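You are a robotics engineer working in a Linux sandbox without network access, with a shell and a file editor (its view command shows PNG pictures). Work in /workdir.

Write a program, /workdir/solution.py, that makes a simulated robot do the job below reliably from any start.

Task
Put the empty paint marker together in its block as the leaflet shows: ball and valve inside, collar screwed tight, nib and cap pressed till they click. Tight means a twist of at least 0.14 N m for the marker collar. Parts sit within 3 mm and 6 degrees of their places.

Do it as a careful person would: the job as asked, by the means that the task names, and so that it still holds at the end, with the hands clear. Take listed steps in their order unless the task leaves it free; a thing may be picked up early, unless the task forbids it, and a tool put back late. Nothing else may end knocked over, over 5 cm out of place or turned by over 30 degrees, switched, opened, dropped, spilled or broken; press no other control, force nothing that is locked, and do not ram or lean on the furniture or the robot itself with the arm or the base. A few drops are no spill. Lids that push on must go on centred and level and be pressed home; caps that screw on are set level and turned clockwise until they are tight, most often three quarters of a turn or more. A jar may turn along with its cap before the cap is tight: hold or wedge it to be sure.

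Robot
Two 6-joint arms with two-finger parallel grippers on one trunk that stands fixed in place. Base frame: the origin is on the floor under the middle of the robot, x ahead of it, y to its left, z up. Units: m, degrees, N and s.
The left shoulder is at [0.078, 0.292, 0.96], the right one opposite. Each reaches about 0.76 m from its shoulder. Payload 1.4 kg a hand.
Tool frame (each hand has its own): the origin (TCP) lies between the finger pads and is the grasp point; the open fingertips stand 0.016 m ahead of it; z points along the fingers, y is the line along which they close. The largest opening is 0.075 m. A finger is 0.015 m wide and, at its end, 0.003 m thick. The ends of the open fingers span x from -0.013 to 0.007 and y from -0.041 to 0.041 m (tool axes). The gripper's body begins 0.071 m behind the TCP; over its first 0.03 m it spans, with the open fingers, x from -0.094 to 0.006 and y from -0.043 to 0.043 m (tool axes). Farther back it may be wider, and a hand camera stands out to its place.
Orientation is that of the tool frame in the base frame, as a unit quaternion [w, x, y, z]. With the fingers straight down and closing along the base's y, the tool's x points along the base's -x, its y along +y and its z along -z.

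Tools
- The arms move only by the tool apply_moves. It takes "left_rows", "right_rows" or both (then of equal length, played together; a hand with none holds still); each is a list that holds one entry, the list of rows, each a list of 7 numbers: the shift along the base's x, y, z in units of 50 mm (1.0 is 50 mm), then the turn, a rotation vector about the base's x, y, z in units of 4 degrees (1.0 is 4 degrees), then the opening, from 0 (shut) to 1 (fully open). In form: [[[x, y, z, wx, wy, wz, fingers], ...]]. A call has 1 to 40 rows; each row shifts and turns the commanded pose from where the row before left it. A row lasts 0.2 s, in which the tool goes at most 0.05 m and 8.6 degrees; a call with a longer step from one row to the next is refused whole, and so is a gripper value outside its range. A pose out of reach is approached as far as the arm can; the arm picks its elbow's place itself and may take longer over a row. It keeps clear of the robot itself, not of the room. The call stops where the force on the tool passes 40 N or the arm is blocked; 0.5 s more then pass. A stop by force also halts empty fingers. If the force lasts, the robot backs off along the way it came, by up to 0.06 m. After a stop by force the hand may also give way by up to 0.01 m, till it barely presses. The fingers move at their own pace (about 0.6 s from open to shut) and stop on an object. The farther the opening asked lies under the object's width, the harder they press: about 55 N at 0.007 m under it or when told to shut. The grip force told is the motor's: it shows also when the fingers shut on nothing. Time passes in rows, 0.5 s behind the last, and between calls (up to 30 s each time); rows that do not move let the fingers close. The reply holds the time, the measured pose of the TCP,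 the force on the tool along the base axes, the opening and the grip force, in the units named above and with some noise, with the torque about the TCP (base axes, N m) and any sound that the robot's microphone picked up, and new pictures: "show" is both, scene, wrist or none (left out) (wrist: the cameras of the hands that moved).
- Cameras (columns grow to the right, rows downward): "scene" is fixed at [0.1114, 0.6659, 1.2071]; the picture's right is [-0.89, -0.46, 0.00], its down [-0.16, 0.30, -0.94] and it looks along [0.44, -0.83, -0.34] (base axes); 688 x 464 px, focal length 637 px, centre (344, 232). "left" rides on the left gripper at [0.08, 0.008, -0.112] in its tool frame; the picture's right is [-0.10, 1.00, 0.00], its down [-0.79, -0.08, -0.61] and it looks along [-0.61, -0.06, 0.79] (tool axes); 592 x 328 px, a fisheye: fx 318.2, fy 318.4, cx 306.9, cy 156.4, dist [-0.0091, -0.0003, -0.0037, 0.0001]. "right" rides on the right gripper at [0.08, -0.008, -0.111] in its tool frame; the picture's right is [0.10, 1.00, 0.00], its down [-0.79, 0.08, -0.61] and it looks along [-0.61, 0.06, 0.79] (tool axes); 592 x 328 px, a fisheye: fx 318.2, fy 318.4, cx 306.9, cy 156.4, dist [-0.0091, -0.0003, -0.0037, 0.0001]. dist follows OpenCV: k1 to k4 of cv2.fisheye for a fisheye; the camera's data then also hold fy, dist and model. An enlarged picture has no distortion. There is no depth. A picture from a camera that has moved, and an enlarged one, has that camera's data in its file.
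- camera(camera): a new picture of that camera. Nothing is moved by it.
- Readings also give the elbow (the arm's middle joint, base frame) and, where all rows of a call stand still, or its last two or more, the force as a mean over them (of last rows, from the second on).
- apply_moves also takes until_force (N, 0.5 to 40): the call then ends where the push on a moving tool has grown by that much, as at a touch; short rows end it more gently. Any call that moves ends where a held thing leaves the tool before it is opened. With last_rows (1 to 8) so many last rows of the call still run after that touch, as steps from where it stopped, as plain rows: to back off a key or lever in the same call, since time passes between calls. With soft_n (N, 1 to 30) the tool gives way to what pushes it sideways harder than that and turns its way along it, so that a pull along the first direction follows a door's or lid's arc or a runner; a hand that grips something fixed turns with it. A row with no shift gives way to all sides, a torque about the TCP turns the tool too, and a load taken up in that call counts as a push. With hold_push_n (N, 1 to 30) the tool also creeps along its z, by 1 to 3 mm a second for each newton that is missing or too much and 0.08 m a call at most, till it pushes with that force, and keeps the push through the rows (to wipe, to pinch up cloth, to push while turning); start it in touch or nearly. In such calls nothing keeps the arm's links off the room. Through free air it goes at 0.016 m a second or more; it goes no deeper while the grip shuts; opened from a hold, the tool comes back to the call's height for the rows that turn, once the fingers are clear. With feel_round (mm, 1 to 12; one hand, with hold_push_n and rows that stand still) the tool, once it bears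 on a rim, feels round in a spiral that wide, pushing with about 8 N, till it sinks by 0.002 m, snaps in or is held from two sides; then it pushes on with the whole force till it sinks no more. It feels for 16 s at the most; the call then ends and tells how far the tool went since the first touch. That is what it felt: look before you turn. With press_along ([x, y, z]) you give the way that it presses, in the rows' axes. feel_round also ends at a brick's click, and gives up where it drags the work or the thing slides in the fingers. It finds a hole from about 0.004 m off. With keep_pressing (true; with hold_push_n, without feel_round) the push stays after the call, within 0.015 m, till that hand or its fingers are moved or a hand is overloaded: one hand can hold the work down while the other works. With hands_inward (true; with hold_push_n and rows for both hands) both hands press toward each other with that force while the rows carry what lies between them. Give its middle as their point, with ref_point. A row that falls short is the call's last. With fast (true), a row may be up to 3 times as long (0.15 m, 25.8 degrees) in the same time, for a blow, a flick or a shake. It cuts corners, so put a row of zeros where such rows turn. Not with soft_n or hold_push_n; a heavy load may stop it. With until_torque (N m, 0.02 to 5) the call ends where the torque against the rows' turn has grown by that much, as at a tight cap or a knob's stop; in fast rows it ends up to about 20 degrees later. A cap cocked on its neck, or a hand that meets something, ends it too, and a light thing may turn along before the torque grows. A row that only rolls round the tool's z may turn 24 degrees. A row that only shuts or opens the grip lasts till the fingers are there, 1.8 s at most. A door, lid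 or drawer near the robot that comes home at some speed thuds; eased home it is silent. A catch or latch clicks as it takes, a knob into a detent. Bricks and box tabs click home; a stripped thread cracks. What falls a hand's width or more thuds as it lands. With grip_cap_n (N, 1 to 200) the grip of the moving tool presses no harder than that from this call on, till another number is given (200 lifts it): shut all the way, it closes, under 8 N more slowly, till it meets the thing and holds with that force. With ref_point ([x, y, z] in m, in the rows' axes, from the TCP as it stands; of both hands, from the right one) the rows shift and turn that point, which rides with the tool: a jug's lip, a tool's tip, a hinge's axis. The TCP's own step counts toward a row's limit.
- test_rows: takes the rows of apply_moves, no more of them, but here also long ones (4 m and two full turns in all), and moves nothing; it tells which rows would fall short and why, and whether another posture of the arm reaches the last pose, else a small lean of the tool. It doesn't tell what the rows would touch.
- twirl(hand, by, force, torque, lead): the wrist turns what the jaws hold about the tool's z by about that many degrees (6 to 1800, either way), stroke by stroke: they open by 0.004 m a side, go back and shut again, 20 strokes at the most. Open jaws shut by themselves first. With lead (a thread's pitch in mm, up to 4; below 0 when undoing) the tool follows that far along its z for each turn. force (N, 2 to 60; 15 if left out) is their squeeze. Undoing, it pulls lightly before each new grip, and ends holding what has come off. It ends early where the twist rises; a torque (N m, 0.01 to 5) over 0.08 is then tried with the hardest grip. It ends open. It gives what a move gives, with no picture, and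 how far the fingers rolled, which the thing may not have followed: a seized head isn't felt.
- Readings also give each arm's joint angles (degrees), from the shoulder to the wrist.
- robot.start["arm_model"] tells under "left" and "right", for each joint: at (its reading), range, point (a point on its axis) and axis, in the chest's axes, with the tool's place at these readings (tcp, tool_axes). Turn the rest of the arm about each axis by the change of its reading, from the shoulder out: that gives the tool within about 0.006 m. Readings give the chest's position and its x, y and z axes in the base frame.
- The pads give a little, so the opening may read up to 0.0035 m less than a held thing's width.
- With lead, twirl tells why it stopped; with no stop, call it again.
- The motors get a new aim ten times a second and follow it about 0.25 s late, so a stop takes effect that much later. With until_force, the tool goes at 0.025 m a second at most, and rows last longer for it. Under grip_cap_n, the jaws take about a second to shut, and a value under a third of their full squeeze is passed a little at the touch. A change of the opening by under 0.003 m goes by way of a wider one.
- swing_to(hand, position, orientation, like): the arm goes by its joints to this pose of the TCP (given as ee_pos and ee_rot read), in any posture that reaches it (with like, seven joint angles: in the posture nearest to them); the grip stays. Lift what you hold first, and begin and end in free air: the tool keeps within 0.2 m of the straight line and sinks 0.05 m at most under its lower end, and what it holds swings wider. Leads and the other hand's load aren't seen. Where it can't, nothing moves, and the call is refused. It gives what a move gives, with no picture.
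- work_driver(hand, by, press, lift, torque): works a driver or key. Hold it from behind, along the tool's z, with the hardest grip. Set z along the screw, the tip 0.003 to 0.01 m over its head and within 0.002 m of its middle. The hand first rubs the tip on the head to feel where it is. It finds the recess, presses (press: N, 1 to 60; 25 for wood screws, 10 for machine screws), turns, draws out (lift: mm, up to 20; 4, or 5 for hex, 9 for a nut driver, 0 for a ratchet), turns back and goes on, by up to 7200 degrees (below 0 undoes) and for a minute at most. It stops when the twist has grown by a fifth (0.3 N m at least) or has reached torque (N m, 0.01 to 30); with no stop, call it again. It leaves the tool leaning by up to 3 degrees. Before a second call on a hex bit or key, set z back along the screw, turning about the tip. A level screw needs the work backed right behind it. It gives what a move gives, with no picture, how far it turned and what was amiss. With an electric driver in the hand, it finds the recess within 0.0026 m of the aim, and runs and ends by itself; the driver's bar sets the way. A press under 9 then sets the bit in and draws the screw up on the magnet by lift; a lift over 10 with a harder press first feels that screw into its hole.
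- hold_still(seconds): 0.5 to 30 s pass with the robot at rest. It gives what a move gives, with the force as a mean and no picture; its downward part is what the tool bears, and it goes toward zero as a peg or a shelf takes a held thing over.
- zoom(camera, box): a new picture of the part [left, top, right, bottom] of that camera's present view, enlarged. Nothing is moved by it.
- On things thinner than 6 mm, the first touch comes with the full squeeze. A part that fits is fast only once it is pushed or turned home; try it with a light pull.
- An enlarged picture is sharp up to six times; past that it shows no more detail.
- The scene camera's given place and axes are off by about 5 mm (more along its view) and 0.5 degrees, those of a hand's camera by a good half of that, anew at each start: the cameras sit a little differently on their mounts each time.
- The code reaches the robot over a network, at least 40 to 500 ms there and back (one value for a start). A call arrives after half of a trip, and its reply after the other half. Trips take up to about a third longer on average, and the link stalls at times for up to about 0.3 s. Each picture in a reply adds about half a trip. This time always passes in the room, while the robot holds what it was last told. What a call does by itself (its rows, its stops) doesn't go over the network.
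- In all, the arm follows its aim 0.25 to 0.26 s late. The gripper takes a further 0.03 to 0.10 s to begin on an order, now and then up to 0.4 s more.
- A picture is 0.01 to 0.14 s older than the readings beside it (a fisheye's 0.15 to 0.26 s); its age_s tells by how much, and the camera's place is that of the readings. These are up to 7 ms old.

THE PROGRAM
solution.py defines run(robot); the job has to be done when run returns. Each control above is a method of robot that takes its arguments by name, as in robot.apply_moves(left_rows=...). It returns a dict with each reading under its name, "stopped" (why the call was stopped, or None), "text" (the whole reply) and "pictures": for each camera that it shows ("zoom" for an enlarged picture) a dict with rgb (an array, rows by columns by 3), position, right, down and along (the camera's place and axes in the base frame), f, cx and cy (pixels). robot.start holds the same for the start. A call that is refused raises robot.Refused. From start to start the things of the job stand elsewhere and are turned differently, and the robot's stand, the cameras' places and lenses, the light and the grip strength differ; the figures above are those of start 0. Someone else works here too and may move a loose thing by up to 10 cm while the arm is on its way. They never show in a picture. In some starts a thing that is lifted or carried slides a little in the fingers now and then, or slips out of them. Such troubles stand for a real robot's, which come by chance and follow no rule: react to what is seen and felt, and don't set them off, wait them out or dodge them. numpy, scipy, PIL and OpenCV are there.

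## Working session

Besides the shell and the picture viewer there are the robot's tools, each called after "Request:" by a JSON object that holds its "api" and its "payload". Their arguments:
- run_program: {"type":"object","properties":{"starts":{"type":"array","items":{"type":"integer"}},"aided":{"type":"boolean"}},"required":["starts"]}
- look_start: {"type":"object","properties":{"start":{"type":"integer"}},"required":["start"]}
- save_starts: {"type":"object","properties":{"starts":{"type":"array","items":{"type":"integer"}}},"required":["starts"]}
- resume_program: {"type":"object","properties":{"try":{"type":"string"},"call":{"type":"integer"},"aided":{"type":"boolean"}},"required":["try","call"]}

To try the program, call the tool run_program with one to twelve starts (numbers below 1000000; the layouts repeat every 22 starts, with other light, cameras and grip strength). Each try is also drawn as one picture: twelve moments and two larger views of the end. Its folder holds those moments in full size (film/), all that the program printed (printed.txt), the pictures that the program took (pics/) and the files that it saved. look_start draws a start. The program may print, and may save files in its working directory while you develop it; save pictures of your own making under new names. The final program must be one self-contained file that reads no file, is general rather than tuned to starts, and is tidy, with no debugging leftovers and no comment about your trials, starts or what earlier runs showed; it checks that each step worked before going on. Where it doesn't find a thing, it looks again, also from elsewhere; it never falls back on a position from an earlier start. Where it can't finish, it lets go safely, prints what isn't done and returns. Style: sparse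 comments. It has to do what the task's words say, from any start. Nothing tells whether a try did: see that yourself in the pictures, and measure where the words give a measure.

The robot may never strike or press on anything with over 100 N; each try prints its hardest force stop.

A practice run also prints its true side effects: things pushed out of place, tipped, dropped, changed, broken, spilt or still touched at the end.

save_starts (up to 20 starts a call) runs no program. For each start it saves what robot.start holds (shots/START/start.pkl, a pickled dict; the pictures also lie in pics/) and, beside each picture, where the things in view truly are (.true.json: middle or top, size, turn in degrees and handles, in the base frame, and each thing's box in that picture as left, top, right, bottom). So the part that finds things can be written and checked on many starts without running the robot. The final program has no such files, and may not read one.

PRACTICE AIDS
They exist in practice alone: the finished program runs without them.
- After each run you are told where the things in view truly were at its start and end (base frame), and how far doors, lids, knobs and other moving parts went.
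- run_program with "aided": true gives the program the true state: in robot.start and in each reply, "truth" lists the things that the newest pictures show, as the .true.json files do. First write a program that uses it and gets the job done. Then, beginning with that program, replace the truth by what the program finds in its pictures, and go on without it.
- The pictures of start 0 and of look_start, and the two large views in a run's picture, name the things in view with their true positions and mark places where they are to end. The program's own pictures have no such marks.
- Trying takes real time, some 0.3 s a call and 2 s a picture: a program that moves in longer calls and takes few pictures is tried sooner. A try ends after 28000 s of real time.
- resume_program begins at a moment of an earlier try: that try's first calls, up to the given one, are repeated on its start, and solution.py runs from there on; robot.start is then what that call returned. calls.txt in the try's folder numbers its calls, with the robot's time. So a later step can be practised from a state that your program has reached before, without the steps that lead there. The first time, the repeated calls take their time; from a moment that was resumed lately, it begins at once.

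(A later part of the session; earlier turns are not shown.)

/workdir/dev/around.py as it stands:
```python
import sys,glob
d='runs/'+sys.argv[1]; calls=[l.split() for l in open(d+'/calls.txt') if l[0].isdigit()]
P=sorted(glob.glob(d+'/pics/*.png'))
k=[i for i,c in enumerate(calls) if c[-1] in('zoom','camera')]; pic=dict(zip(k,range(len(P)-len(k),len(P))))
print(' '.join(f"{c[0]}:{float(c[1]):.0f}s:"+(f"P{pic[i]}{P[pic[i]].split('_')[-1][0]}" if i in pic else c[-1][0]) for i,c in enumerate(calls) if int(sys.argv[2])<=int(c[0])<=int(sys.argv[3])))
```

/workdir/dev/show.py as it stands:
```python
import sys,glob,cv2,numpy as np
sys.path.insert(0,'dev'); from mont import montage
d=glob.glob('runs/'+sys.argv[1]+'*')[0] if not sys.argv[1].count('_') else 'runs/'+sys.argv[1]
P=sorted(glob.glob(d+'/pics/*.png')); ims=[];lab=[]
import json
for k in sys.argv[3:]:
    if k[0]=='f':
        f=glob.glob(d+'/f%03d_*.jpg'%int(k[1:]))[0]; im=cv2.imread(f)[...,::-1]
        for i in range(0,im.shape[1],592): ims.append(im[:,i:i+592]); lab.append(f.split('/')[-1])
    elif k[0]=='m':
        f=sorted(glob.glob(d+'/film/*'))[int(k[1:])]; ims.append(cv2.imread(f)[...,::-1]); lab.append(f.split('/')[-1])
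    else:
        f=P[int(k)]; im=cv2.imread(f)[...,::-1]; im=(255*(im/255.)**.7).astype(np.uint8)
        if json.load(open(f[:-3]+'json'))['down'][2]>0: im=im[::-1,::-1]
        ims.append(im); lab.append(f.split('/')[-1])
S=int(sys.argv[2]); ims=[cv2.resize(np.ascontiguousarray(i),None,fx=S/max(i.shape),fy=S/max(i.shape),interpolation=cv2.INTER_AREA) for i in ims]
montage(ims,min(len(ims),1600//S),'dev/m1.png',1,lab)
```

```bash
cd /workdir && python dev/around.py 057_start257 520 605; cat dev/dbg.py | head -90
```

```text
520:799s:a 521:800s:a 522:800s:P186z 523:800s:P187z 524:800s:P188z 525:800s:P189z 526:801s:P190z 527:802s:a 528:805s:a 529:806s:a 530:807s:a 531:809s:a 532:810s:a 533:810s:P191z 534:810s:P192z 535:811s:P193z 536:811s:P194z 537:811s:P195z 538:818s:a 539:822s:a 540:827s:a 541:828s:a 542:828s:P196z 543:828s:P197z 544:828s:P198z 545:832s:a 546:833s:a 547:834s:a 548:835s:a 549:836s:a 550:838s:a 551:839s:a 552:840s:a 553:841s:a 554:842s:a 555:843s:a 556:844s:a 557:846s:a 558:847s:a 559:848s:a 560:849s:a 561:850s:a 562:852s:a 563:854s:a 564:855s:a 565:856s:s 566:857s:s 567:862s:a 568:862s:a 569:863s:P199z 570:863s:P200z 571:863s:P201z 572:868s:a 573:868s:a 574:869s:P202z 575:869s:P203z 576:869s:P204z 577:874s:a 578:874s:a 579:875s:P205z 580:875s:P206z 581:875s:P207z 582:880s:a 583:885s:a 584:886s:a 585:886s:P208z 586:886s:P209z 587:886s:P210z 588:892s:a 589:892s:a 590:892s:P211z 591:893s:P212z 592:893s:P213z 593:898s:a 594:898s:a 595:899s:P214z 596:899s:P215z 597:899s:P216z 598:903s:a 599:904s:a 600:904s:P217z 601:904s:P218z 602:905s:P219z 603:909s:a 604:914s:a 605:915s:a

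import pickle,time
np.set_printoptions(precision=2,suppress=True,linewidth=200)
LOG=open('log.txt','w')
def say(*a): print(*a,file=LOG,flush=True)
def trace(kind,*a):
    if kind=='sent' and (x:=[l for l in a[1]['text'].split('\n') if not l.startswith(('left_','right_','chest','clock','stops so far','left joints','right joints','head pan'))]): say('REPLY',a[1]['clock'],x)
    if kind=='registered': say('reg',a[0] and a[0].name,a[2].support,a[2].counts,a[2].x*1000)
    if kind=='settled' and a[1]>5: say('settled',a[1],a[2]*1000)
N=[0]; SENT=[]
def draw(view,bodies,col=(0,255,0)):
    im=(255*(view.rgb/255.)**.7).astype(np.uint8)
    for s,T in bodies:
        for u in view.outline(s,T,bodies,6)[1]: cv2.circle(im,tuple(np.round(u).astype(int)),1,col,-1)
    return im
_trace=trace
def trace(kind,*a):
    if kind=='registered' and a[2].support[0]>.6 and np.abs(a[2].x[:3]).max()<.0015: return
    _trace(kind,*a)
    if kind=='sent': SENT.append((a[0].name,a[0].q,a[0].aim,a[0].torque,a[0].kin.jacobian(a[0].q)[1]))
    if kind=='note': say(*a)
    if kind=='trouble':
        import traceback; say('TROUBLE',a[0],[f.name for f in traceback.extract_tb(a[0].__traceback__)])
    if kind=='fitted':
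        tag,views,shape,T0,T,fit=a; N[0]+=1
        say('fit',N[0],tag,gap(T0,T)*[1e3,1e3,1e3,57,57,57],fit.support,fit.counts)
        cv2.imwrite(f'f{N[0]:03d}_{tag}.jpg',np.hstack([cv2.resize(draw(v,[(shape,T)]),(592,592))[::-1,::-1,::-1] for v in views]))
def from_truth(b,robot):
    TR={t['name']:t for t in robot.start['truth']}; B=TR['marker filling board']
    W=b.board@inv(level(*B['centre'][:2],.758,B['yaw']*DEG))
    for p in PARTS:
        t=[t for n,t in TR.items() if n.endswith(p.name)][0]
        b.places[p]=W@level(*t['centre'][:2],t['foot_top_z'][0],t['yaw']*DEG)
class Counter:
    def __init__(s,r,n=0): s.r=r; s.n=n; s.start=r.start; s.Refused=r.Refused; s.seen={}
    def __getattr__(s,k):
        def f(**kw):
            s.n+=1; out=getattr(s.r,k)(**kw); s.last=out
            if 'truth' in out: s.truth={t['name'].split()[-1]:t for t in out['truth']}; [s.seen.setdefault(k,[]).append(t) for k,t in s.truth.items()]
            return out
        return f
def _named(robot): return dict(robot=robot,**{k:v for k,v in globals().items() if isinstance(v,(Part,Shape,type)) and k[0].isupper() and getattr(v,'__module__',__name__)==__name__})
def checkpoint(name,robot,obj):
    ids={id(v):k for k,v in _named(robot).items()}
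    class P(pickle.Pickler):
        def persistent_id(s,o): return ids.get(id(o))
    with open(f'ck_{name}.pkl','wb') as f: P(f).dump((robot.n,obj))
    say('CHECKPOINT',name,robot.n)
def restore(path,robot):
    names=_named(robot)
    class U(pickle.Unpickler):
        def persistent_load(s,k): return names[k]
    n,obj=U(open(path,'rb')).load()
    if robot: robot.n=n
    b=obj.bench if hasattr(obj,'bench') else obj[0] if isinstance(obj,tuple) else obj
    for a in b.arms: a.__dict__.update({'eye':8 if a.name=='left' else -8,'in_step':True,'astir':False,'shunned':[],**a.__dict__})
    return obj
def true(robot,*names):
    robot.zoom(camera='scene',box=[0,0,688,464])
    return {n:[robot.truth[n][k] for k in ('centre','yaw','tilt')] for n in names if n in robot.truth}
```

```bash
cd /workdir && rm -f dev/m1.png && python dev/show.py 057_start257 320 187 189 190 192 194 195 196 197 198 200 202 203 204 205 206 207 208 209 210 213
```

```text
(no output)
```

View /workdir/dev/m1.png

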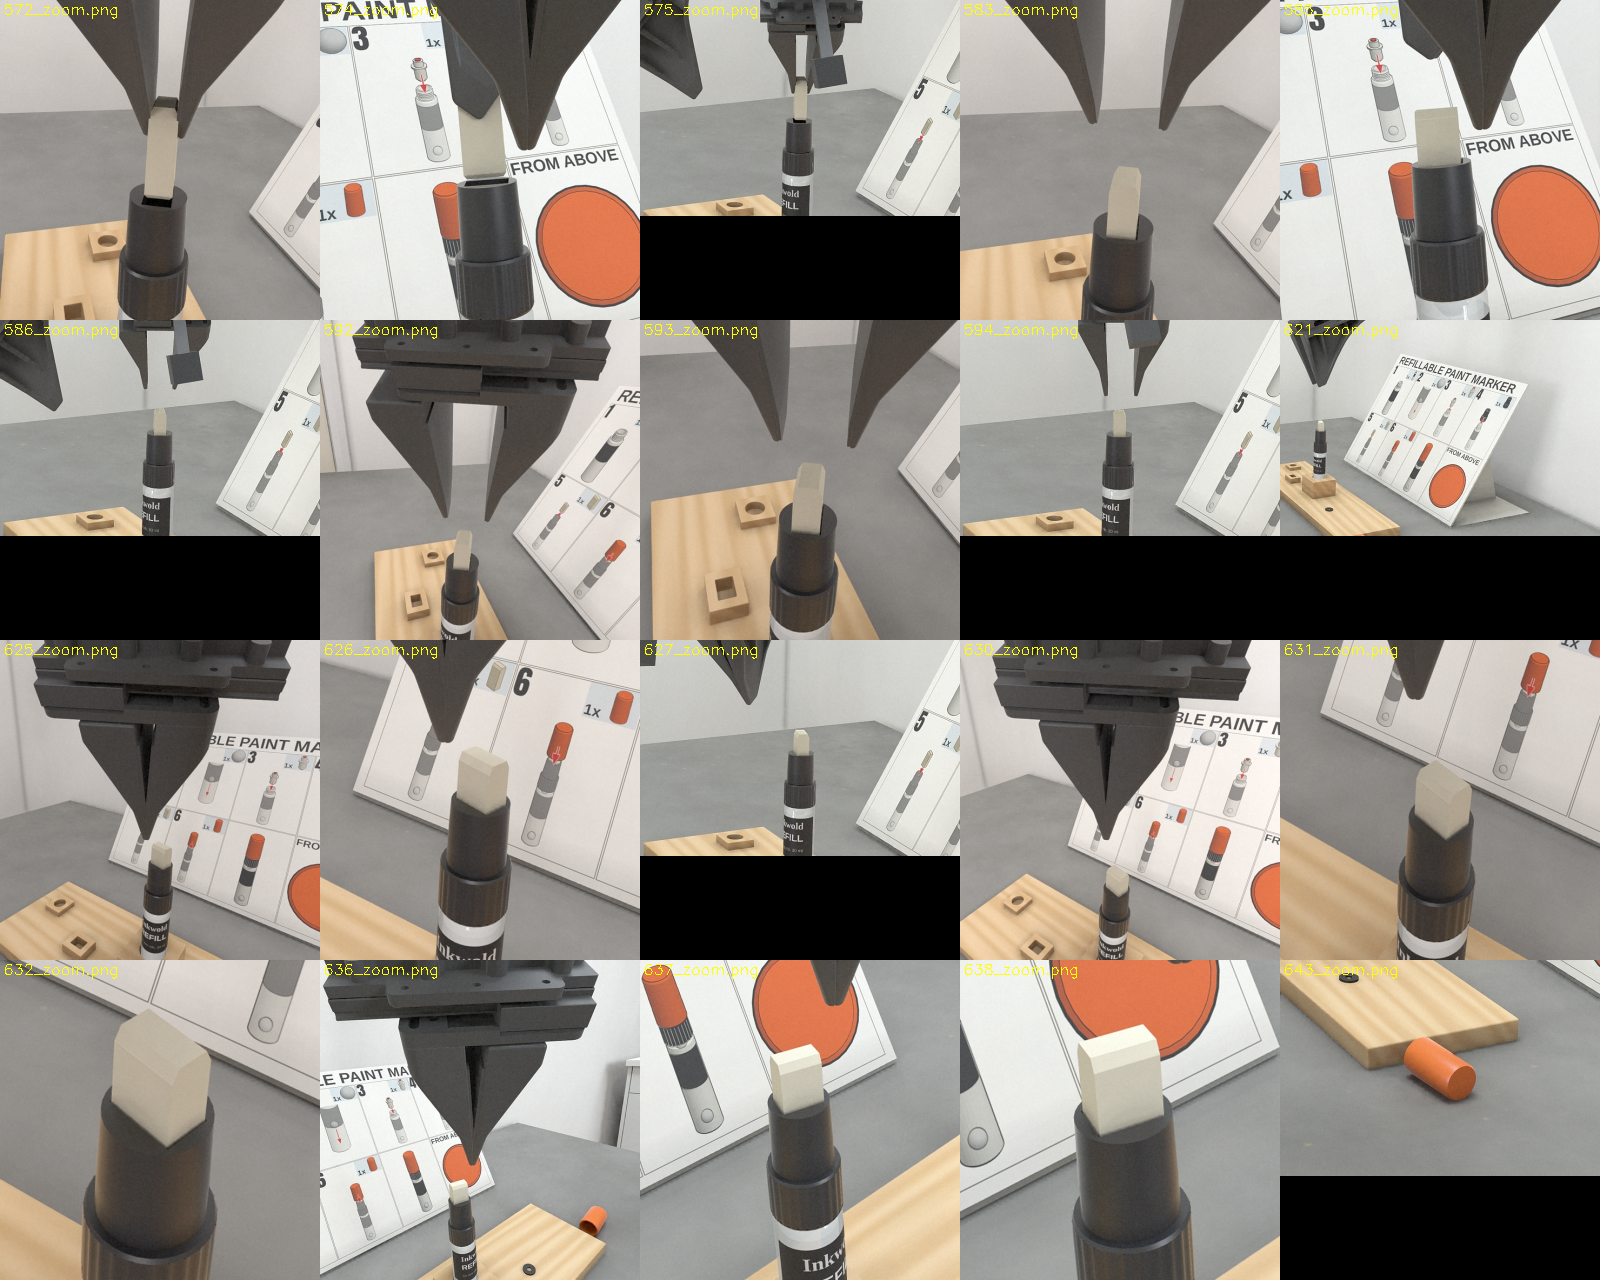

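```bash
cd /workdir && cat dev/vis.py | sed -n '1,220p'; grep -n "^def \|^class " dev/find.py dev/parts.py; sed -n '/^def refine/,/^def [a-z_]*(/p' dev/parts.py dev/find.py | head -40
```

```text
# ---------------------------------------------------------------- shapes and pictures

def half_spaces(points):
    planes = ConvexHull(points).equations
    return planes[np.unique(planes.round(5), axis=0, return_index=True)[1]]


def circle(r, z, n=20, x=0.0, y=0.0):
    a = np.arange(n) * 2 * math.pi / n
    return np.c_[x + r * np.cos(a), y + r * np.sin(a), np.full(n, z)]


class Shape:
    """Convex pieces plus the edges that they show in a picture. Built in mm, kept in m."""

    def __init__(self):
        self.pieces, self.planes, self.lines, self.rings, self.flanks = [], [], [], [], []
        self.radius = None

    def solid(self, points, creases=False):
        points = np.asarray(points, float) * MM
        planes = half_spaces(points)
        self.pieces.append(points)
        self.planes.append(planes)
        if creases:
            on = np.abs(points @ planes[:, :3].T + planes[:, 3]) < 2e-5
            for i, j in itertools.combinations(range(len(points)), 2):
                if (on[i] & on[j]).sum() >= 2:
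                    self.lines.append(points[[i, j]])
        return self

    def box(self, low, high):
        return self.solid(list(itertools.product(*zip(low, high))))

    def path(self, *points):
        points = np.array(points, float) * MM
        self.lines += [points[i:i + 2] for i in range(len(points) - 1)]
        return self

    def oblong(self, x, y, z, dx, dy):
        signs = (1, 1), (1, -1), (-1, -1), (-1, 1), (1, 1)
        return self.path(*[(x + i * dx / 2, y + j * dy / 2, z) for i, j in signs])

    def ring(self, r, z, x=0.0, y=0.0):
        self.rings.append(np.array([r, z, x, y]) * MM)
        return self

    def lathe(self, *profile, rings=(0, -1)):
        self.solid(np.vstack([circle(r, z) for r, z in profile]))
        self.flanks += [np.array(a + b) * MM for a, b in zip(profile, profile[1:])]
        for i in rings:
            self.ring(*profile[i])
        return self

    def sphere(self, r):
        self.radius = r * MM
        latitudes = np.linspace(-1.4, 1.4, 7)
        return self.solid(np.vstack([circle(r * math.cos(a), r + r * math.sin(a), 10) for a in latitudes]))

    def points(self):
        return np.vstack(self.pieces)

    def lowest(self, T):
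        return apply(T, self.points)[:, 2].min()

    def contour(self, eye, step):
        """Points on the edges as seen from eye, their tangents and the number of the edge of each."""
        lines, runs = list(self.lines), []
        far = math.hypot(eye[0], eye[1])
        for r0, z0, r1, z1 in self.flanks:
            c = (r0 + (r1 - r0) * (eye[2] - z0) / (z1 - z0)) / (far + 1e-9)
            if abs(c) < 1:
                for a in (bearing(eye) + math.acos(c), bearing(eye) - math.acos(c)):
                    lines.append(np.array([[r * math.cos(a), r * math.sin(a), z] for r, z in ((r0, z0), (r1, z1))]))
        for a, b in lines:
            length = math.dist(a, b)
            n = min(int(length / step + 0.4), 60)
            runs.append((a + (b - a) * ((np.arange(n) + 0.5) / max(n, 1))[:, None], np.tile((b - a) / length, (n, 1))))
        for r, z, x, y in self.rings:
            c = circle(1.0, 0.0, int(np.clip(2 * math.pi * r / step, 8, 90)))
            runs.append((c * r + [x, y, z], c[:, [1, 0, 2]] * [-1, 1, 0]))
        if self.radius:
            ray = eye - self.radius * UP
            k = self.radius / np.linalg.norm(ray)
            ray = unit(ray)
            side = unit(np.cross(ray, [0.6, 0.8, -0.1]))
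            c = circle(1.0, 0.0, int(np.clip(2 * math.pi * self.radius / step, 12, 60)))
            c = c @ [side, np.cross(ray, side), ray]
            runs.append((self.radius * (UP + k * ray + math.sqrt(1 - k * k) * c), np.cross(ray, c)))
        ids = np.concatenate([np.full(len(p), i) for i, (p, _) in enumerate(runs)])
        return np.vstack([p for p, _ in runs]), np.vstack([t for _, t in runs]), ids

    def hides(self, eye, points, grow):
        hidden = np.zeros(len(points), bool)
        for planes in self.planes:
            start = planes[:, :3] @ eye + planes[:, 3] - grow
            rate = (points - eye) @ planes[:, :3].T
            t = -start / np.where(np.abs(rate) < 1e-12, 1e-12, rate)
            enter = np.where(rate < 0, t, 0.0).max(1, initial=0.0)
            hidden |= enter < np.where(rate >= 0, t, 1.0).min(1, initial=1.0)
        return hidden


class View:
    """An enlarged picture, its camera's pose and the parts of the robot that stand in it."""

    def __init__(self, picture, pose, screens=()):
        self.rgb = picture['rgb']
        self.f, self.centre = picture['f'], np.array([picture['cx'], picture['cy']]) - 0.5
        self.size = np.array(self.rgb.shape[1::-1])
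        self.soft = cv2.GaussianBlur(self.rgb.astype(np.float32), (0, 0), 0.8)
        self.pose, self.known, self.tints = pose, False, None
        self.screens = [(shape, inv(pose) @ T, grow) for shape, T, grow in screens]

    def pixels(self, local):
        return local[..., :2] / np.maximum(local[..., 2:], 0.01) * self.f + self.centre

    def project(self, points):
        return self.pixels(apply(inv(self.pose), points))

    def scale(self, point):
        return self.f / max(apply(inv(self.pose), point)[2], 0.03)

    def inside(self, uv, margin=3):
        return ((uv > margin) & (uv < self.size - 1 - margin)).all(-1)

    @staticmethod
    def sample(image, uv):
        flat = np.float32(uv).reshape(-1, uv.shape[-2], 2)
        out = cv2.remap(image, flat, None, cv2.INTER_LINEAR, borderMode=cv2.BORDER_REPLICATE)
        return out.reshape(uv.shape[:-1] + image.shape[2:])

    def mask(self, bodies):
        """1 in the pixels that the bodies cover."""
        mask = np.zeros(self.size[::-1], np.float32)
        for shape, T in bodies:
            for points in shape.pieces:
                local = apply(inv(self.pose) @ T, points)
                ahead = local[:, 2] > 0.02
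                a, b = local[ahead, None], local[~ahead]
                cuts = a + (b - a) * (a[..., 2:] - 0.02) / (a[..., 2:] - b[:, 2:])
                if ahead.any():
                    uv = self.pixels(np.vstack([local[ahead], cuts.reshape(-1, 3)]))
                    cv2.fillConvexPoly(mask, cv2.convexHull(np.int32(uv.round())), 1)
        return mask

    def sees(self, points, bodies=()):
        seen = self.inside(self.project(points))
        screens = [(s, self.pose @ T, grow) for s, T, grow in self.screens]
        for shape, T, grow in screens + [(s, T, -0.00012) for s, T in bodies]:
            back = inv(T)
            seen[seen] = ~shape.hides(apply(back, self.pose[:3, 3]), apply(back, points[seen]), grow)
        return seen

    def outline(self, shape, T, others=(), step=7.0):
        """Visible edge points of a body (in its own frame), their pixels, normals and edge numbers."""
        points, tangents, ids = shape.contour(apply(inv(T), self.pose[:3, 3]), step / self.scale(T[:3, 3]))
        keep = self.sees(apply(T, points), [(shape, T)] + [b for b in others if b[0] is not shape])
        points, tangents = points[keep], tangents[keep]
        uv = self.project(apply(T, points))
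        along = unit(self.project(apply(T, points + 1e-4 * tangents)) - uv)
        return points, uv, along[:, ::-1] * [1, -1], ids[keep]

    def steps(self, uv, normals, reach):
        """Offsets and strengths of the clearest colour steps across each edge point."""
        s = np.arange(-reach - 2, reach + 3)
        line = uv[:, None] + normals[:, None] * s[:, None]
        along = normals[:, None, ::-1] * [1, -1]
        tone = sum(self.sample(self.soft, line + along * k) for k in (-3, -1.5, 0, 1.5, 3)) / 5
        g = np.sqrt(((tone[:, 2:] - tone[:, :-2]) ** 2).mean(-1)) / 2
        a, b, c = g[:, :-2], g[:, 1:-1], g[:, 2:]
        faint = 0.012 * (tone[:, 2:-2].mean(-1) + 45)
        nearby = cv2.dilate(g, np.ones((1, 9), np.uint8))[:, 1:-1]
        peak = np.where((b > a) & (b >= c) & (b > 0.3 * nearby), b * b / (b * b + faint ** 2), 0.0)
        peak *= self.inside(line[:, 2:-2], 1)
        offset = s[2:-2] + np.clip(0.5 * (a - c) / np.minimum(a - 2 * b + c, -1e-9), -0.5, 0.5)
        best = np.argsort(-peak, 1)[:, :5]
        return np.take_along_axis(offset, best, 1), np.take_along_axis(peak, best, 1) ** 2


Fit = collections.namedtuple('Fit', 'x info support counts')


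def fit_edges(terms, prior, reach, others=(), rounds=2, step=7.0):
    """Finds the parameters x that lay the edges on the pictures.

    terms: (view, shape, place), where place(x) is the body's pose; prior: spread of each parameter
    or their covariance; reach: how far (m) the edges may lie from where they are expected.
    """
    prior = np.asarray(prior, float)
    stiff = np.linalg.inv(prior) if prior.ndim == 2 else np.diag(prior ** -2.0)
    x, info = np.zeros(len(stiff)), np.zeros_like(stiff)
    support, counts = np.zeros(len(terms)), np.zeros(len(terms))
    for turn in range(rounds):
        rows = []
        for i, (view, shape, place) in enumerate(terms):
            T = place(x)
            mates = [(s, p(x)) for v, s, p in terms if v is view]
            points, uv, normals, ids = view.outline(shape, T, list(others) + mates, step)
            counts[i] = len(points)
            if len(points):
                span = int(np.clip(reach * view.scale(T[:3, 3]) / 3 ** turn, 3, 60))
                J = np.stack([((view.project(apply(place(x + d), points)) - uv) * normals).sum(1) / 1e-5
                              for d in np.eye(len(x)) * 1e-5], 1)
                share = np.minimum(1.0, (8 / np.bincount(ids)[ids]) ** 0.5)
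                rows.append((J, *view.steps(uv, normals, span), np.full(len(uv), span), share, np.full(len(uv), i)))
        if not rows:
            break
        J, offset, strength, span, share, term = map(np.concatenate, zip(*rows))
        dx = np.zeros(len(x))
        for k in np.r_[np.linspace(1, 0, 14), 0, 0]:
            sigma = (0.8 * (span / 1.6) ** k)[:, None]
            like = strength * np.exp(-0.5 * ((offset - (J @ dx)[:, None]) / sigma) ** 2)
            w = like / (like.sum(1, keepdims=True) + 0.15) * share[:, None] / sigma ** 2
            info = J.T @ (J * w.sum(1)[:, None])
            dx = np.linalg.solve(info + stiff, J.T @ (w * offset).sum(1) - stiff @ x)
        x = x + dx
dev/find.py:5:def hues(view):
dev/find.py:16:def lattice(half, step):
dev/find.py:21:def refine(views, shape, T, prior, reaches, others=(), step=7.0):
dev/find.py:28:def mean_support(fit):
dev/find.py:32:def locate_board(view, heights, expected=None):
dev/find.py:63:def locate_leaflet(view, table, others):
dev/parts.py:11:def ramp(x, low, high):
dev/parts.py:15:def tints(view, board, others):
dev/parts.py:47:def remoteness(points):
dev/parts.py:51:def floor_at(points):
dev/parts.py:57:def stances(part):
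dev/parts.py:72:def contrast(views, part, poses, shifts):
dev/parts.py:89:def likeness(views, part, poses, shifts):
dev/parts.py:110:def blobs(views, board, tint, count):
dev/parts.py:126:def best_views(views, point, bodies, count):
dev/parts.py:133:def agreement(views, shape, T, bodies):
dev/parts.py:139:def rest_fit(views, part, T, bodies, reaches=(0.004, 0.0012), step=5.0):
dev/parts.py:153:def sightings(views, board, bodies, part, spot):
dev/parts.py:179:def intrudes(a, b):
dev/parts.py:185:def detect(views, board, bodies, parts, misses=()):
def refine(views, shape, T, prior, reaches, others=(), step=7.0):
    for reach in reaches:
        fit = fit_edges([(v, shape, functools.partial(nudge, T)) for v in views], prior, reach, others, step=step)
        T = nudge(T, fit.x)
    return T, fit


def mean_support(fit):
```

```bash
cd /workdir && cat dev/bench.py; grep -n "NIB\b\|NIB =" dev/shapes.py; cat runs/057_start257/pics/626_zoom.json
```

```text
# ---------------------------------------------------------------- the bench: looking and moving about

HOME = np.array([-8, 5, 80, 70, 90, 0]) * DEG
BERTH = np.array([0.02, 0.058, 0.035])  # from things, from the surfaces, from the other arm
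UNSEEN_FLOOR = 0.905


def tool_axes(azimuth, tilt):
    """Fingers down, then raised by tilt toward the azimuth, the camera underneath."""
    return rot(azimuth * UP) @ rot([0, math.pi - tilt, 0])


def spacing(a, b):
    """The least distance between two sets of spheres, told up to 0.04 m."""
    for _ in range(2):
        low, high = (b[:, :3] - b[:, 3:]).min(0), (b[:, :3] + b[:, 3:]).max(0)
        a, b = b, a[np.maximum(low - a[:, :3], a[:, :3] - high).max(1) - a[:, 3] < 0.04]
        if not len(b):
            return 0.04
    return min(0.04, (cdist(a[:, :3], b[:, :3]) - a[:, 3:] - b[:, 3]).min())


class Bench:
    def __init__(self, robot):
        self.robot = robot
        self.lenses = robot.start['pictures']
        self.arms = left, right = Arm(robot, 'left'), Arm(robot, 'right')
        left.mate, right.mate = right, left
        self.scene = camera_pose(robot.start['pictures']['scene'])
        self.scene_doubt, self.scene_known = np.eye(6) * 1e-4, False
        self.table = self.board = self.barrel = self.leaflet = None
        self.places, self.fitted = {}, {}

    def base(self, part):
        return self.barrel @ self.fitted[part.base] if part.base else self.barrel

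    def bodies(self, without=()):
        fixed = [(BOARD, self.board), (BARREL, self.barrel), (LEAFLET, self.leaflet)]
        parts = [*self.places.items()] + [(part, self.barrel @ T) for part, T in self.fitted.items()]
        loose = [(part.shape, T) for part, T in parts if part not in without]
        return [(shape, T) for shape, T in fixed + loose if T is not None and shape not in without]

    def obstacles(self, arm, without=(), partner=True):
        """A function that tells how far an arm's spheres stay from things, from the surfaces and from the other arm."""
        solids = []
        for shape, T in self.bodies(without) + [(STAND, np.eye(4))]:
            berth = {STAND: 0.012, LEAFLET: 0.002}.get(shape, 0.0)
            for k, (points, planes) in enumerate(zip(shape.pieces, shape.planes)):
                points, normals = apply(T, points), planes[:, :3] @ T[:3, :3].T
                slab = int(shape is BOARD and k == 0)
                margin = np.array([0.0015, 0.0015, 0]) * slab
                offsets = planes[:, 3] - normals @ T[:3, 3] - np.abs(planes[:, :3]) @ margin
                solids.append((points.min(0) - margin, points.max(0) + margin, normals.T, offsets, berth, slab))
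        low, high = (np.array([s[i] for s in solids]) for i in (0, 1))
        mate = arm.mate
        theirs = mate.spheres(mate.q, mate.opening, mate.load)
        floor = UNSEEN_FLOOR if self.leaflet is None else self.table

        def clearance(spheres):
            p, r = spheres[:, :3], spheres[:, 3]
            least = np.array([0.04, min(0.06, (p[:, 2] - r).min() - floor), 0.1])
            boxes = np.maximum(low - p[:, None], p[:, None] - high).max(-1) - r[:, None]
            for (_, _, normals, offsets, berth, k), box in zip(solids, boxes.T):
                near = box < least[k] + berth
                if near.any():
                    inner = (p[near] @ normals + offsets).max(1) - r[near]
                    least[k] = min(least[k], np.maximum(inner, box[near]).min() - berth)
            if partner:
                least[2] = spacing(spheres, theirs)
            return least
        return clearance

    def route(self, arm, goal, opening):
        """Joint waypoints of a way to a posture that keeps its distance from everything, or None."""
        clearance = self.obstacles(arm)
        ends = [(q, clearance(arm.spheres(q, opening, arm.load))) for q in (arm.q, goal)]
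        slack = min(0.0, arm.slack(arm.q), arm.slack(goal)) - 1e-6

        def clear(q):
            need = np.min([BERTH] + [room + 0.03 * np.abs(q - end).max() for end, room in ends], 0)
            need -= 0.1 * np.abs(need) + 0.001
            return arm.slack(q) > slack and (clearance(arm.spheres(q, opening, arm.load)) > need).all()

        def stretch(a, b):
            steps = np.linspace(a, b, int(np.abs(a - b).max() / (2.5 * DEG)) + 2)
            n = sum(1 for _ in itertools.takewhile(clear, steps[1:]))
            return steps[n], n == len(steps) - 1

        def hints():
            yield from (goal, arm.q)
            for lift, back in ((0.04, 0), (0, 0.05), (0.08, 0.03), (0.03, 0.1), (0.15, 0.05)):
                for q, _ in ends:
                    T = arm.pose(q)
                    yield arm.reach(shifted(T, lift * UP - back * T[:3, 2]), 4 * DEG)
            rng = np.random.default_rng(1)
            for _ in range(120):
                between = rng.dirichlet([0.5] * 3) @ [arm.q, goal, HOME]
                yield between + rng.normal(size=6) * [12, 12, 18, 20, 20, 20] * DEG
                for tree in trees:
                    yield tree[rng.integers(len(tree))][-1] + rng.normal(size=6) * rng.integers(2, size=6) * 25 * DEG

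        trees = [[arm.q]], [[goal]]
        for i, q in enumerate(hints()):
            if q is None:
                continue
            for tree in (trees[i % 2], trees[1 - i % 2]):
                branch = min(tree, key=lambda way: np.abs(way[-1] - q).sum())
                q, joined = stretch(branch[-1], q)
                tree.append(branch + [q])
            if joined:
                way, short = trees[0][-1] + trees[1][-1][-2::-1], []
                while len(way) > 1:
                    way = way[next(k for k in range(len(way) - 1, 0, -1) if k == 1 or stretch(way[0], way[k])[1]):]
                    short.append(way[0])
                return short
        return None

    def travel(self, arm, goal, opening=None):
        opening = arm.opening if opening is None or arm.load else opening
        way = self.route(arm, goal, max(opening, arm.opening))
        if way is None:
            arm.shunned.append(goal)
            raise Trouble(f'no clear way for the {arm.name} arm')
        if not arm.load:
            arm.jaw = opening
        path = []
        for a, b in zip([arm.q] + way, way):
            span = max(np.abs(b - a).max() / (5 * DEG), math.dist(arm.pose(a)[:3, 3], arm.pose(b)[:3, 3]) / 0.022)
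            if span > 0.01:
                path += [a + (b - a) * (1 - math.cos(t)) / 2 for t in np.linspace(0, math.pi, int(span) + 3)[1:]]
        if path:
            arm.follow(path)

    def go(self, arm, T, opening=None):
        if arm.reach(T, 0.0) is None:
            raise Trouble(f'the {arm.name} arm cannot reach its goal')
        self.travel(arm, arm.joints(T), opening)

    def park(self, *arms):
        away = [arm for arm in arms if np.abs(arm.q - HOME).max() > 3 * DEG]
        if len(away) > 1 and not self.route(away[0], HOME, away[0].opening):
            away.reverse()
        for arm in away:
            self.travel(arm, HOME)

    @staticmethod
    def hidden(eye, target, bodies):
        """The share of a point's surroundings that these bodies hide from an eye."""
        spots = target + np.vstack([np.eye(3), -np.eye(3)[:2]]) * 0.012
        return np.any([shape.hides(apply(inv(T), eye), apply(inv(T), spots), -0.001)
                       for shape, T in [*bodies, (STAND, np.eye(4))]], 0).mean()

    def vantages(self, arm, target, distance, pitch, azimuth, bodies):
        """Postures from which a hand's camera sees a point past its fingertips and the bodies, the best first."""
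        radial = bearing(target - arm.kin.point[0])
        wanted = radial if azimuth is None else azimuth
        options = []
        pitches, aim = (np.arange(15, 86, 10) * DEG, 21 * DEG) if pitch else ([0.0], 14 * DEG)
        distances = distance + np.array([0, 0.04, 0.09])
        for turn, p, d in itertools.product(np.arange(-120, 121, 15) * DEG, pitches, distances):
            R = tool_axes(radial + turn, p - aim)
            T = frame(R, target - R @ (arm.mount[:3, 3] + d * np.array([-math.sin(aim), 0, math.cos(aim)])))
            q = arm.reach(T, 5 * DEG)
            if q is not None:
                cost = (wrap(radial + turn - wanted) / 0.7) ** 2 + ((p - pitch) / 0.35) ** 2 + (d - distance) / 0.06
                options.append((cost, len(options), q, T))
        clearance = self.obstacles(arm)
        scored = [(cost + 8 * self.hidden(apply(T, arm.mount[:3, 3]), target, bodies), i, q)
                  for cost, i, q, T in sorted(options)[:100] if (clearance(arm.spheres(q, 0.0)) > BERTH).all()]
        return [q for _, _, q in sorted(scored)]

    def go_look(self, arm, target, distance, pitch, azimuth=None, bodies=()):
        for q in self.vantages(arm, target, distance, pitch, azimuth, bodies)[:4]:
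            if self.route(arm, q, arm.opening):
                self.travel(arm, q, 0.0)
                return True
        return False

    def screens(self, own):
        out = [(STAND, np.eye(4), 0.01)]
        for arm in self.arms:
            out.append((hand_shape(round(arm.opening / MM)), arm.pose(), 0.0012 if arm is own else 0.002))
            if arm is not own:
                links = arm.spheres(arm.q, 0.0)
                shape = Shape()
                for ends in ((0, 3), (3, 8), (8, 9), (-1, -1), (-2, -7)):
                    shape.solid(np.vstack([links[i, :3] + links[i, 3] * BEADS for i in ends]) / MM)
                out.append((shape, np.eye(4), 0.0))
        return out

    def picture(self, arm, target=None, size=0.05, side=0):
        """An enlarged picture round a point or of one side, by a hand's camera or (arm None) the scene camera."""
        for each in self.arms:
            each.calm()
        name, C = (arm.name, arm.pose() @ arm.mount) if arm else ('scene', self.scene)
        lens = self.lenses[name]
        limit = np.array(lens['rgb'].shape[1::-1], float)
        middle, half = limit / 2 * (1 + side), limit[1] / 2
        if target is not None:
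            local = apply(inv(C), target)
            off = math.hypot(*local[:2]) + 1e-9
            spread = math.atan2(off, local[2]) / off if arm else 1 / local[2]
            middle = np.array([lens['cx'], lens['cy']]) + lens['f'] * spread * local[:2]
            half = np.clip(lens['f'] * math.atan(size / np.linalg.norm(local)), limit[0] / 14, half)
        middle = np.clip(middle, half, limit - half)
        reply = self.robot.zoom(camera=name, box=[float(b) for b in (*(middle - half), *(middle + half))])
        self.arms[0].heard += str(reply.get('heard', ''))
        return View(reply['pictures']['zoom'], C, self.screens(arm))

    def overview(self, arm):
        if arm:
            return self.picture(arm)
        return View(self.robot.camera(camera='scene')['pictures']['scene'], self.scene, self.screens(None))

    def register(self, arm, view, least=0.52):
        """Fits a picture's camera pose to the board, and learns the arm's true pose from it."""
        C, H, S = arm.camera_model() if arm else (self.scene, None, self.scene_doubt)
        view.pose = C
        ray = C[:3, :3] @ unit(np.r_[view.size / 2 - view.centre, view.f])
        lever = np.c_[np.eye(3), np.cross(np.eye(3), ray * (C[2, 3] - self.table) / max(-ray[2], 0.4)).T]
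        spread = math.sqrt(np.linalg.eigvalsh(lever @ S @ lever.T)[-1]) + 0.0004
        fits = []
        for wide in (3, 6, 10):
            fits.append(fit_edges([(view, BOARD, lambda x: C @ inv(nudge(C, x)) @ self.board)], S, wide * spread,
                                  self.bodies(), 2 + (wide * spread > 0.005)))
            if fits[-1].support[0] > 0.75 or fits[-1].counts[0] < 60:
                break
        fit = max(fits, key=mean_support)
        trace('registered', arm, view, fit)
        if mean_support(fit) < least:
            return False
        view.pose = nudge(C, fit.x)
        if arm:
            arm.correct(H, S, fit.x, fit.info)
        else:
            self.scene, self.scene_known = view.pose, True
            self.scene_doubt = np.linalg.inv(np.linalg.inv(S) + fit.info) + np.eye(6) * 1e-8
        return True

    def anchor(self, arm, view):
        """Registers a picture whose pose is only roughly known."""
        heights = self.board[2, 3] + np.arange(-0.03, 0.031, 0.015)
        seen, support = locate_board(view, heights, bearing(self.board[:3, 0]))
        if support < 0.6 or math.dist(seen[:3, 3], self.board[:3, 3]) > (0.12 if arm else 0.06):
            return False
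        true = self.board @ inv(seen) @ view.pose
        if arm:
            arm.doubt = np.diag(arm.BIAS ** 2)
            for _ in range(2):
                C, H, S = arm.camera_model()
                arm.correct(H, S, gap(C, true), np.zeros((6, 6)))
        else:
            self.scene, self.scene_doubt, self.scene_known = true, np.eye(6) * 1e-4, False
        return self.register(arm, view)

    def look(self, arm, target=None, size=0.05):
        view = self.picture(arm, target, size)
        view.known = self.register(arm, view)
        return view

    def set_board(self, seen):
        self.board = level(*seen[:3, 3], bearing(seen[:3, 0]))
        self.barrel, self.table = self.board.copy(), seen[2, 3] - 0.018

    def find_fingers(self, arm):
        """Finds where the camera sits on the hand, from the fingers at three openings."""
        shots = []
        for opening in (75, 30, 10):
            arm.grip(opening * MM)
            view = self.picture(arm, apply(arm.pose(), (-0.01, 0, 0)), 0.06)
            view.pose, view.screens = arm.mount, []
            shots.append((view, finger_edges(opening)))
        for start in [np.zeros(3), *BEADS * 0.006]:
            T = frame(None, start)
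            for reach in (0.012, 0.004, 0.001):
                terms = [(*shot, functools.partial(nudge, T)) for shot in shots]
                fit = fit_edges(terms, [0.005] * 3 + [0.002] * 3, reach)
                T = nudge(T, fit.x)
            if mean_support(fit) > 0.68:
                arm.mount = inv(T) @ arm.mount
                return True
        return False
87:NIB = Part('nib', Shape().solid([(i * x, j * y, z)
93:PARTS = BALL, VALVE, COLLAR, NIB, CAP
{"position": [0.3773, -0.1453, 1.0094], "right": [-0.5239, 0.8517, -0.014], "down": [0.1856, 0.1301, 0.974], "along": [0.8314, 0.5077, -0.2262], "f": 1120.1, "cx": 357.4, "cy": 541.8, "age_s": 0.171}
```

```bash
cd /workdir && cat > solution.py <<'EOF'
def run(robot):
    print(robot.start['text'])
    for c in ('scene', 'left', 'right'):
        robot.camera(camera=c)
    r = robot.hold_still(seconds=1.0)
    print(r['text'])
EOF
sed -n 75,95p dev/shapes.py; sed -n '/def pressing/,/^    def /p' dev/plan.py; sed -n '/def review/,/^    def /p' dev/survey.py; sed -n '220,240p' dev/vis.py; sed -n 28,31p dev/find.py
```

```text
        self.middle = self.length / 2 * UP
        self.waist, self.entry, self.seat, self.hover = waist * MM, entry * MM, seat * MM, hover * MM
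        self.depth, self.rest, self.leeway = depth * MM, rest * MM, leeway * MM


BALL = Part('ball', Shape().sphere(5.5), waist=5.5, lean=0, entry=106.5, seat=2, depth=0, rest=0, leeway=2)
VALVE = Part('valve', Shape().lathe((4.8, 0), (7.1, 4), (7.1, 22), rings=(0, 1)).lathe((9.6, 22), (9.6, 24))
             .lathe((6, 24), (6, 33), rings=(1,)).lathe((3.5, 33), (3.5, 34.5)),
             waist=23, lean=82, entry=104, seat=82, depth=12, rest=2, leeway=1.2)
COLLAR = Part('collar', Shape().lathe((13.1, 0), (13.5, 1), (13.5, 19), (13, 20.1), rings=(0, 2, 3)).ring(10.4, 0)
              .lathe((11.3, 20.1), (10.87, 45)),
              waist=33, lean=95, entry=106, seat=91, depth=8, rest=11.5, leeway=1.2)
NIB = Part('nib', Shape().solid([(i * x, j * y, z)
                                 for x, y, z in ((6, 3.5, 0), (7.5, 5, 1.5), (7.5, 5, 31), (7.5, 3.6, 34))
                                 for i in (-1, 1) for j in (-1, 1)], creases=True),
           waist=29.5, lean=90, entry=45, seat=29.2, depth=11, rest=8, leeway=0.8, base=COLLAR)
CAP = Part('cap', Shape().lathe((13.8, 0), (13.72, 45.5), (12.6, 48)).ring(11.8, 0),
           waist=33, lean=90, entry=45, seat=20, depth=20, rest=8, leeway=0.8, hover=28, base=COLLAR)
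PARTS = BALL, VALVE, COLLAR, NIB, CAP
SLOT = Shape().oblong(0, 0, 45, 15.8, 10.8)
    def pressing(self, part):
        """The grasp on a part in the marker with which an arm gives way least as it presses down."""
        bench, options = self.bench, []
        T = bench.barrel @ bench.fitted[part]
        for arm, yaw, tilt in itertools.product(bench.arms, facings(part), range(-30, 55, 3)):
            hold = holding(part.waist, yaw, tilt * DEG)
            q = arm.reach(T @ hold, 3 * DEG)
            if q is not None and arm.reach(shifted(T @ hold, 0.03 * UP), 4 * DEG) is not None:
                give = 25 * arm.effort(q, T[:3, 3]) / (10 * DEG)
                options.append((2 * give[3:] @ give[3:] + strain(arm, T @ hold), arm, hold, girth(part, hold)))
        rooms = {arm: bench.obstacles(arm, [BARREL, *bench.fitted], False) for arm in bench.arms}

        def check(arm, hold, width):
            if rooms[arm](arm.spheres(arm.reach(T @ hold, 0), width + 0.012)).min() > 0.01:
                return 0, Grasp(arm, hold, width, width + 0.012, 0.03 * UP)
        return self.best(options, check)[1]
    def review(self):
        """Searches anew if anything is missed in its place."""
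        bench = self.bench
        if self.usual is None or not self.in_place():
            return self.prepare()
        for part, T in bench.places.items() if bench.scene_known else ():
            view = bench.picture(None, apply(T, part.middle))
            if view.sees(apply(T, part.shape.points), bench.bodies([part])).mean() > 0.7:
                support = rest_fit([view], part, T, bench.bodies(), (0.006, 0.002, 0.001))[1]
                trace('note', 'review', part.name, support)
                if support < 0.35:
                    return self.search()

    def inspect(self, part):
        x = x + dx
        near = (np.sqrt(strength) * np.exp(-0.5 * ((offset - (J @ dx)[:, None]) / 1.3) ** 2)).max(1)
        support = np.bincount(term, near, len(terms)) / np.maximum(counts, 1)
    return Fit(x, info, support, counts)
def mean_support(fit):
    return float(fit.support @ fit.counts / (fit.counts.sum() + 10))
```

Request:
{"api": "resume_program", "payload": {"try": "057_start257", "call": 563, "aided": true}}

```text
start 257: the program ran to its end; ended at 857 s after 4 calls; force stops 0; side effects: jm collar is still touched; picture: runs/058_start257/film.png
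truly, at the start (base frame, m): marker valve middle [0.579, 0.135, 0.775], turned -46.0 degrees; marker collar middle [0.459, -0.088, 0.753], turned 89.0 degrees; felt nib middle [0.465, 0.001, 0.757], turned -19.0 degrees; jumbo marker cap middle [0.524, -0.301, 0.753], turned -173.0 degrees; empty marker barrel middle [0.56, -0.06, 0.81], turned -90.0 degrees; marker filling board middle [0.56, -0.06, 0.767], turned -90.0 degrees
truly, at the end (base frame, m): marker collar middle [0.55, -0.057, 0.871], turned -107.0 degrees; felt nib middle [0.55, -0.056, 0.895], turned 73.0 degrees; jumbo marker cap middle [0.524, -0.301, 0.753], turned -173.0 degrees; empty marker barrel middle [0.552, -0.06, 0.811], turned -78.0 degrees; marker filling board middle [0.554, -0.061, 0.767], turned -90.0 degrees; paint marker leaflet middle [0.821, -0.067, 0.873], turned -91.0 degrees
clock: 854.3
left_ee_pos: [0.3992, 0.348, 1.0696]
left_ee_rot: [0.218, -0.068, 0.974, 0.014]
left_force: [-0.3, 0.4, 0.1]
left_torque: [-0.02, 0.05, -0.04]
left_opening: 0.0
left_finger_force: 39.8
left_joint angles: [-8.1, 4.8, 0.0, 79.8, 70.2, 89.9, -0.1]
left_elbow: [0.1018, 0.306, 1.2229]
right_ee_pos: [0.5555, -0.0572, 0.9461]
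right_ee_rot: [0.227, -0.522, 0.811, 0.136]
right_force: [-24.3, -10.3, -8.1]
right_torque: [0.06, -0.17, -0.05]
right_opening: 0.0219
right_finger_force: 0.5
right_joint angles: [23.1, 58.6, 0.0, 26.3, 70.9, 70.6, -38.3]
right_elbow: [0.286, -0.2041, 1.0981]
right joints allow a turn about the tool's z of: [0.0, -80.0]
chest position: [-0.0001, -0.0, 0.96]
chest axes: [[1.0, 0.0, 0.0], [0.0, 1.0, 0.0], [0.0, 0.0, 1.0]]
clock: 857.1
left_ee_pos: [0.3992, 0.3479, 1.0696]
left_ee_rot: [0.218, -0.068, 0.974, 0.014]
left_force: [0.3, -0.4, -0.6]
left_mean force: [-0.01, -0.06, -0.02]
left_torque: [0.0, -0.01, 0.01]
left_opening: 0.0
left_finger_force: 39.9
left_joint angles: [-8.1, 4.8, 0.0, 79.8, 70.2, 89.9, -0.1]
left_elbow: [0.1018, 0.306, 1.2229]
right_ee_pos: [0.5474, -0.0609, 0.9216]
right_ee_rot: [0.191, -0.52, 0.821, 0.141]
right_force: [5.5, 1.7, 2.1]
right_mean force: [5.02, 1.84, 1.84]
right_torque: [-0.03, 0.03, -0.01]
right_opening: 0.0217
right_finger_force: 0.1
right_joint angles: [23.0, 60.7, 0.0, 27.1, 72.3, 70.7, -38.2]
right_elbow: [0.29, -0.2019, 1.089]
chest position: [-0.0001, -0.0, 0.96]
chest axes: [[1.0, 0.0, 0.0], [0.0, 1.0, 0.0], [0.0, 0.0, 1.0]]
```

```bash
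cd /workdir && cat runs/056_start229/solution.py; cat runs/056_start229/printed.txt | cut -c1-200 | head -30; echo; cat runs/055_start229/printed.txt | cut -c1-200 | head; sed -n '/^class Kinematics/,$p' dev/kin.py
```

```text
import numpy as np,cv2
def run(robot):
    R=[]
    for i in range(26):
        if i>17: robot.hold_still(seconds=0.5)
        r=robot.zoom(camera='right',box=[132,0,460,328]); p=r['pictures']['zoom']
        R.append((i,np.float32(p['rgb'][:200].mean(-1)),p['position'][2]))
    w=cv2.createHanningWindow(R[0][1].shape[::-1],cv2.CV_32F)
    print(' '.join(f"{t-R[0][0]:.1f}:{cv2.phaseCorrelate(im.copy(),R[-1][1].copy(),w)[0][1]/457*57.3:.2f}/{(z-R[-1][2])*1000:.1f}" for t,im,z in R))
0.0:1.39/0.1 1.0:0.08/0.0 2.0:0.02/0.0 3.0:0.02/0.0 4.0:0.01/0.0 5.0:0.02/0.0 6.0:0.01/0.0 7.0:0.01/0.0 8.0:0.02/0.0 9.0:0.01/0.0 10.0:0.02/0.0 11.0:0.01/0.0 12.0:0.01/0.0 13.0:0.01/0.0 14.0:0.01/0.0 

Traceback (most recent call last):
  File "solution.py", line 7, in run
    R.append((r['clock']-p.get('age_s',0),np.float32(p['rgb'][:200].mean(-1)),p['position'][2]))
              ~^^^^^^^^^
KeyError: 'clock'
class Kinematics:
    JOINTS = [0, 1, 3, 4, 5, 6]

    def __init__(self, model, chest):
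        j = self.JOINTS
        self.at = np.radians(model['at'])[j]
        self.low, self.high = np.radians(model['range'])[j].T
        self.point = np.array(model['point'])[j] + chest
        self.axis = unit(np.array(model['axis'])[j])
        u, _, vt = np.linalg.svd(np.array(model['tool_axes']).T)
        self.tool = frame(u @ vt, np.array(model['tcp']) + chest)
        p = self.point
        self.sense = np.sign(self.axis[0, 2])
        self.offset = np.linalg.norm((p[1] - p[0])[:2])
        self.upper, self.fore = np.linalg.norm(p[2] - p[1]), np.linalg.norm(p[3] - p[2])
        self.bend = math.acos((p[3] - p[2])[2] / self.fore) - self.at[1] - self.at[2]
        wrist = p[5] + self.axis[5] * ((p[4] - p[5]) @ self.axis[5])
        self.link = np.linalg.norm(wrist - p[3])
        self.wrist = apply(inv(self.tool), wrist)

    def links(self, q):
        T, out = np.eye(4), []
        for a, p, d in zip(self.axis, self.point, q - self.at):
            R = rot(a * d)
            T = T @ frame(R, p - R @ p)
            out.append(T)
        return np.array(out)

    def fk(self, q):
        return self.links(q)[-1] @ self.tool

    def chain(self, q):
        L = self.links(q)
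        axes = np.einsum('nij,nj->ni', L[:, :3, :3], self.axis)
        points = np.einsum('nij,nj->ni', L[:, :3, :3], self.point) + L[:, :3, 3]
        return L[-1] @ self.tool, axes, points

    def jacobian(self, q):
        T, axes, points = self.chain(q)
        return T, np.vstack([np.cross(axes, T[:3, 3] - points).T, axes.T])

    def rough_ik(self, T):
        """The elbow-up posture that comes nearest to a pose, whatever the joints' ranges."""
        w = apply(T, self.wrist)
        dx, dy = (w - self.point[0])[:2]
        yaw = math.atan2(dy, dx)
        R = rot(-yaw * UP) @ T[:3, :3]
        side = math.asin(np.clip(R[1, 2], -1, 1))
        pitch = math.atan2(R[0, 2], R[2, 2]) % (2 * math.pi)
        roll = math.atan2(R[1, 0], R[1, 1])
        r = math.hypot(dx, dy) - self.offset - self.link * math.sin(pitch)
        h = w[2] - self.point[1, 2] - self.link * math.cos(pitch)
        c = (r * r + h * h - self.upper ** 2 - self.fore ** 2) / (2 * self.upper * self.fore)
        c = min(max(c, -0.995), 0.995)
        elbow = math.acos(c)
        q1 = math.atan2(r, h) - math.atan2(self.fore * math.sin(elbow), self.upper + self.fore * c)
        q2 = elbow - self.bend
        s = self.sense
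        return np.array([s * yaw, q1, q2, pitch - q1 - q2, math.pi / 2 - s * side, s * roll])


def read_pose(reply, hand):
    w, x, y, z = reply[hand + '_ee_rot']
    return frame(Rotation.from_quat([x, y, z, w]).as_matrix(), reply[hand + '_ee_pos'])


def read_joints(kin, reply, hand):
    """Joint angles, sharpened by the finer reading of the tool's pose."""
    q = np.radians(reply[hand + '_joint angles'])[kin.JOINTS]
    T, J = kin.jacobian(q)
    w = np.r_[[1 / 0.00012] * 3, [1 / (0.05 * DEG)] * 3]
    A = J * w[:, None]
    return q + np.linalg.solve(A.T @ A + np.eye(6) / (0.032 * DEG) ** 2, A.T @ (w * gap(T, read_pose(reply, hand))))
```

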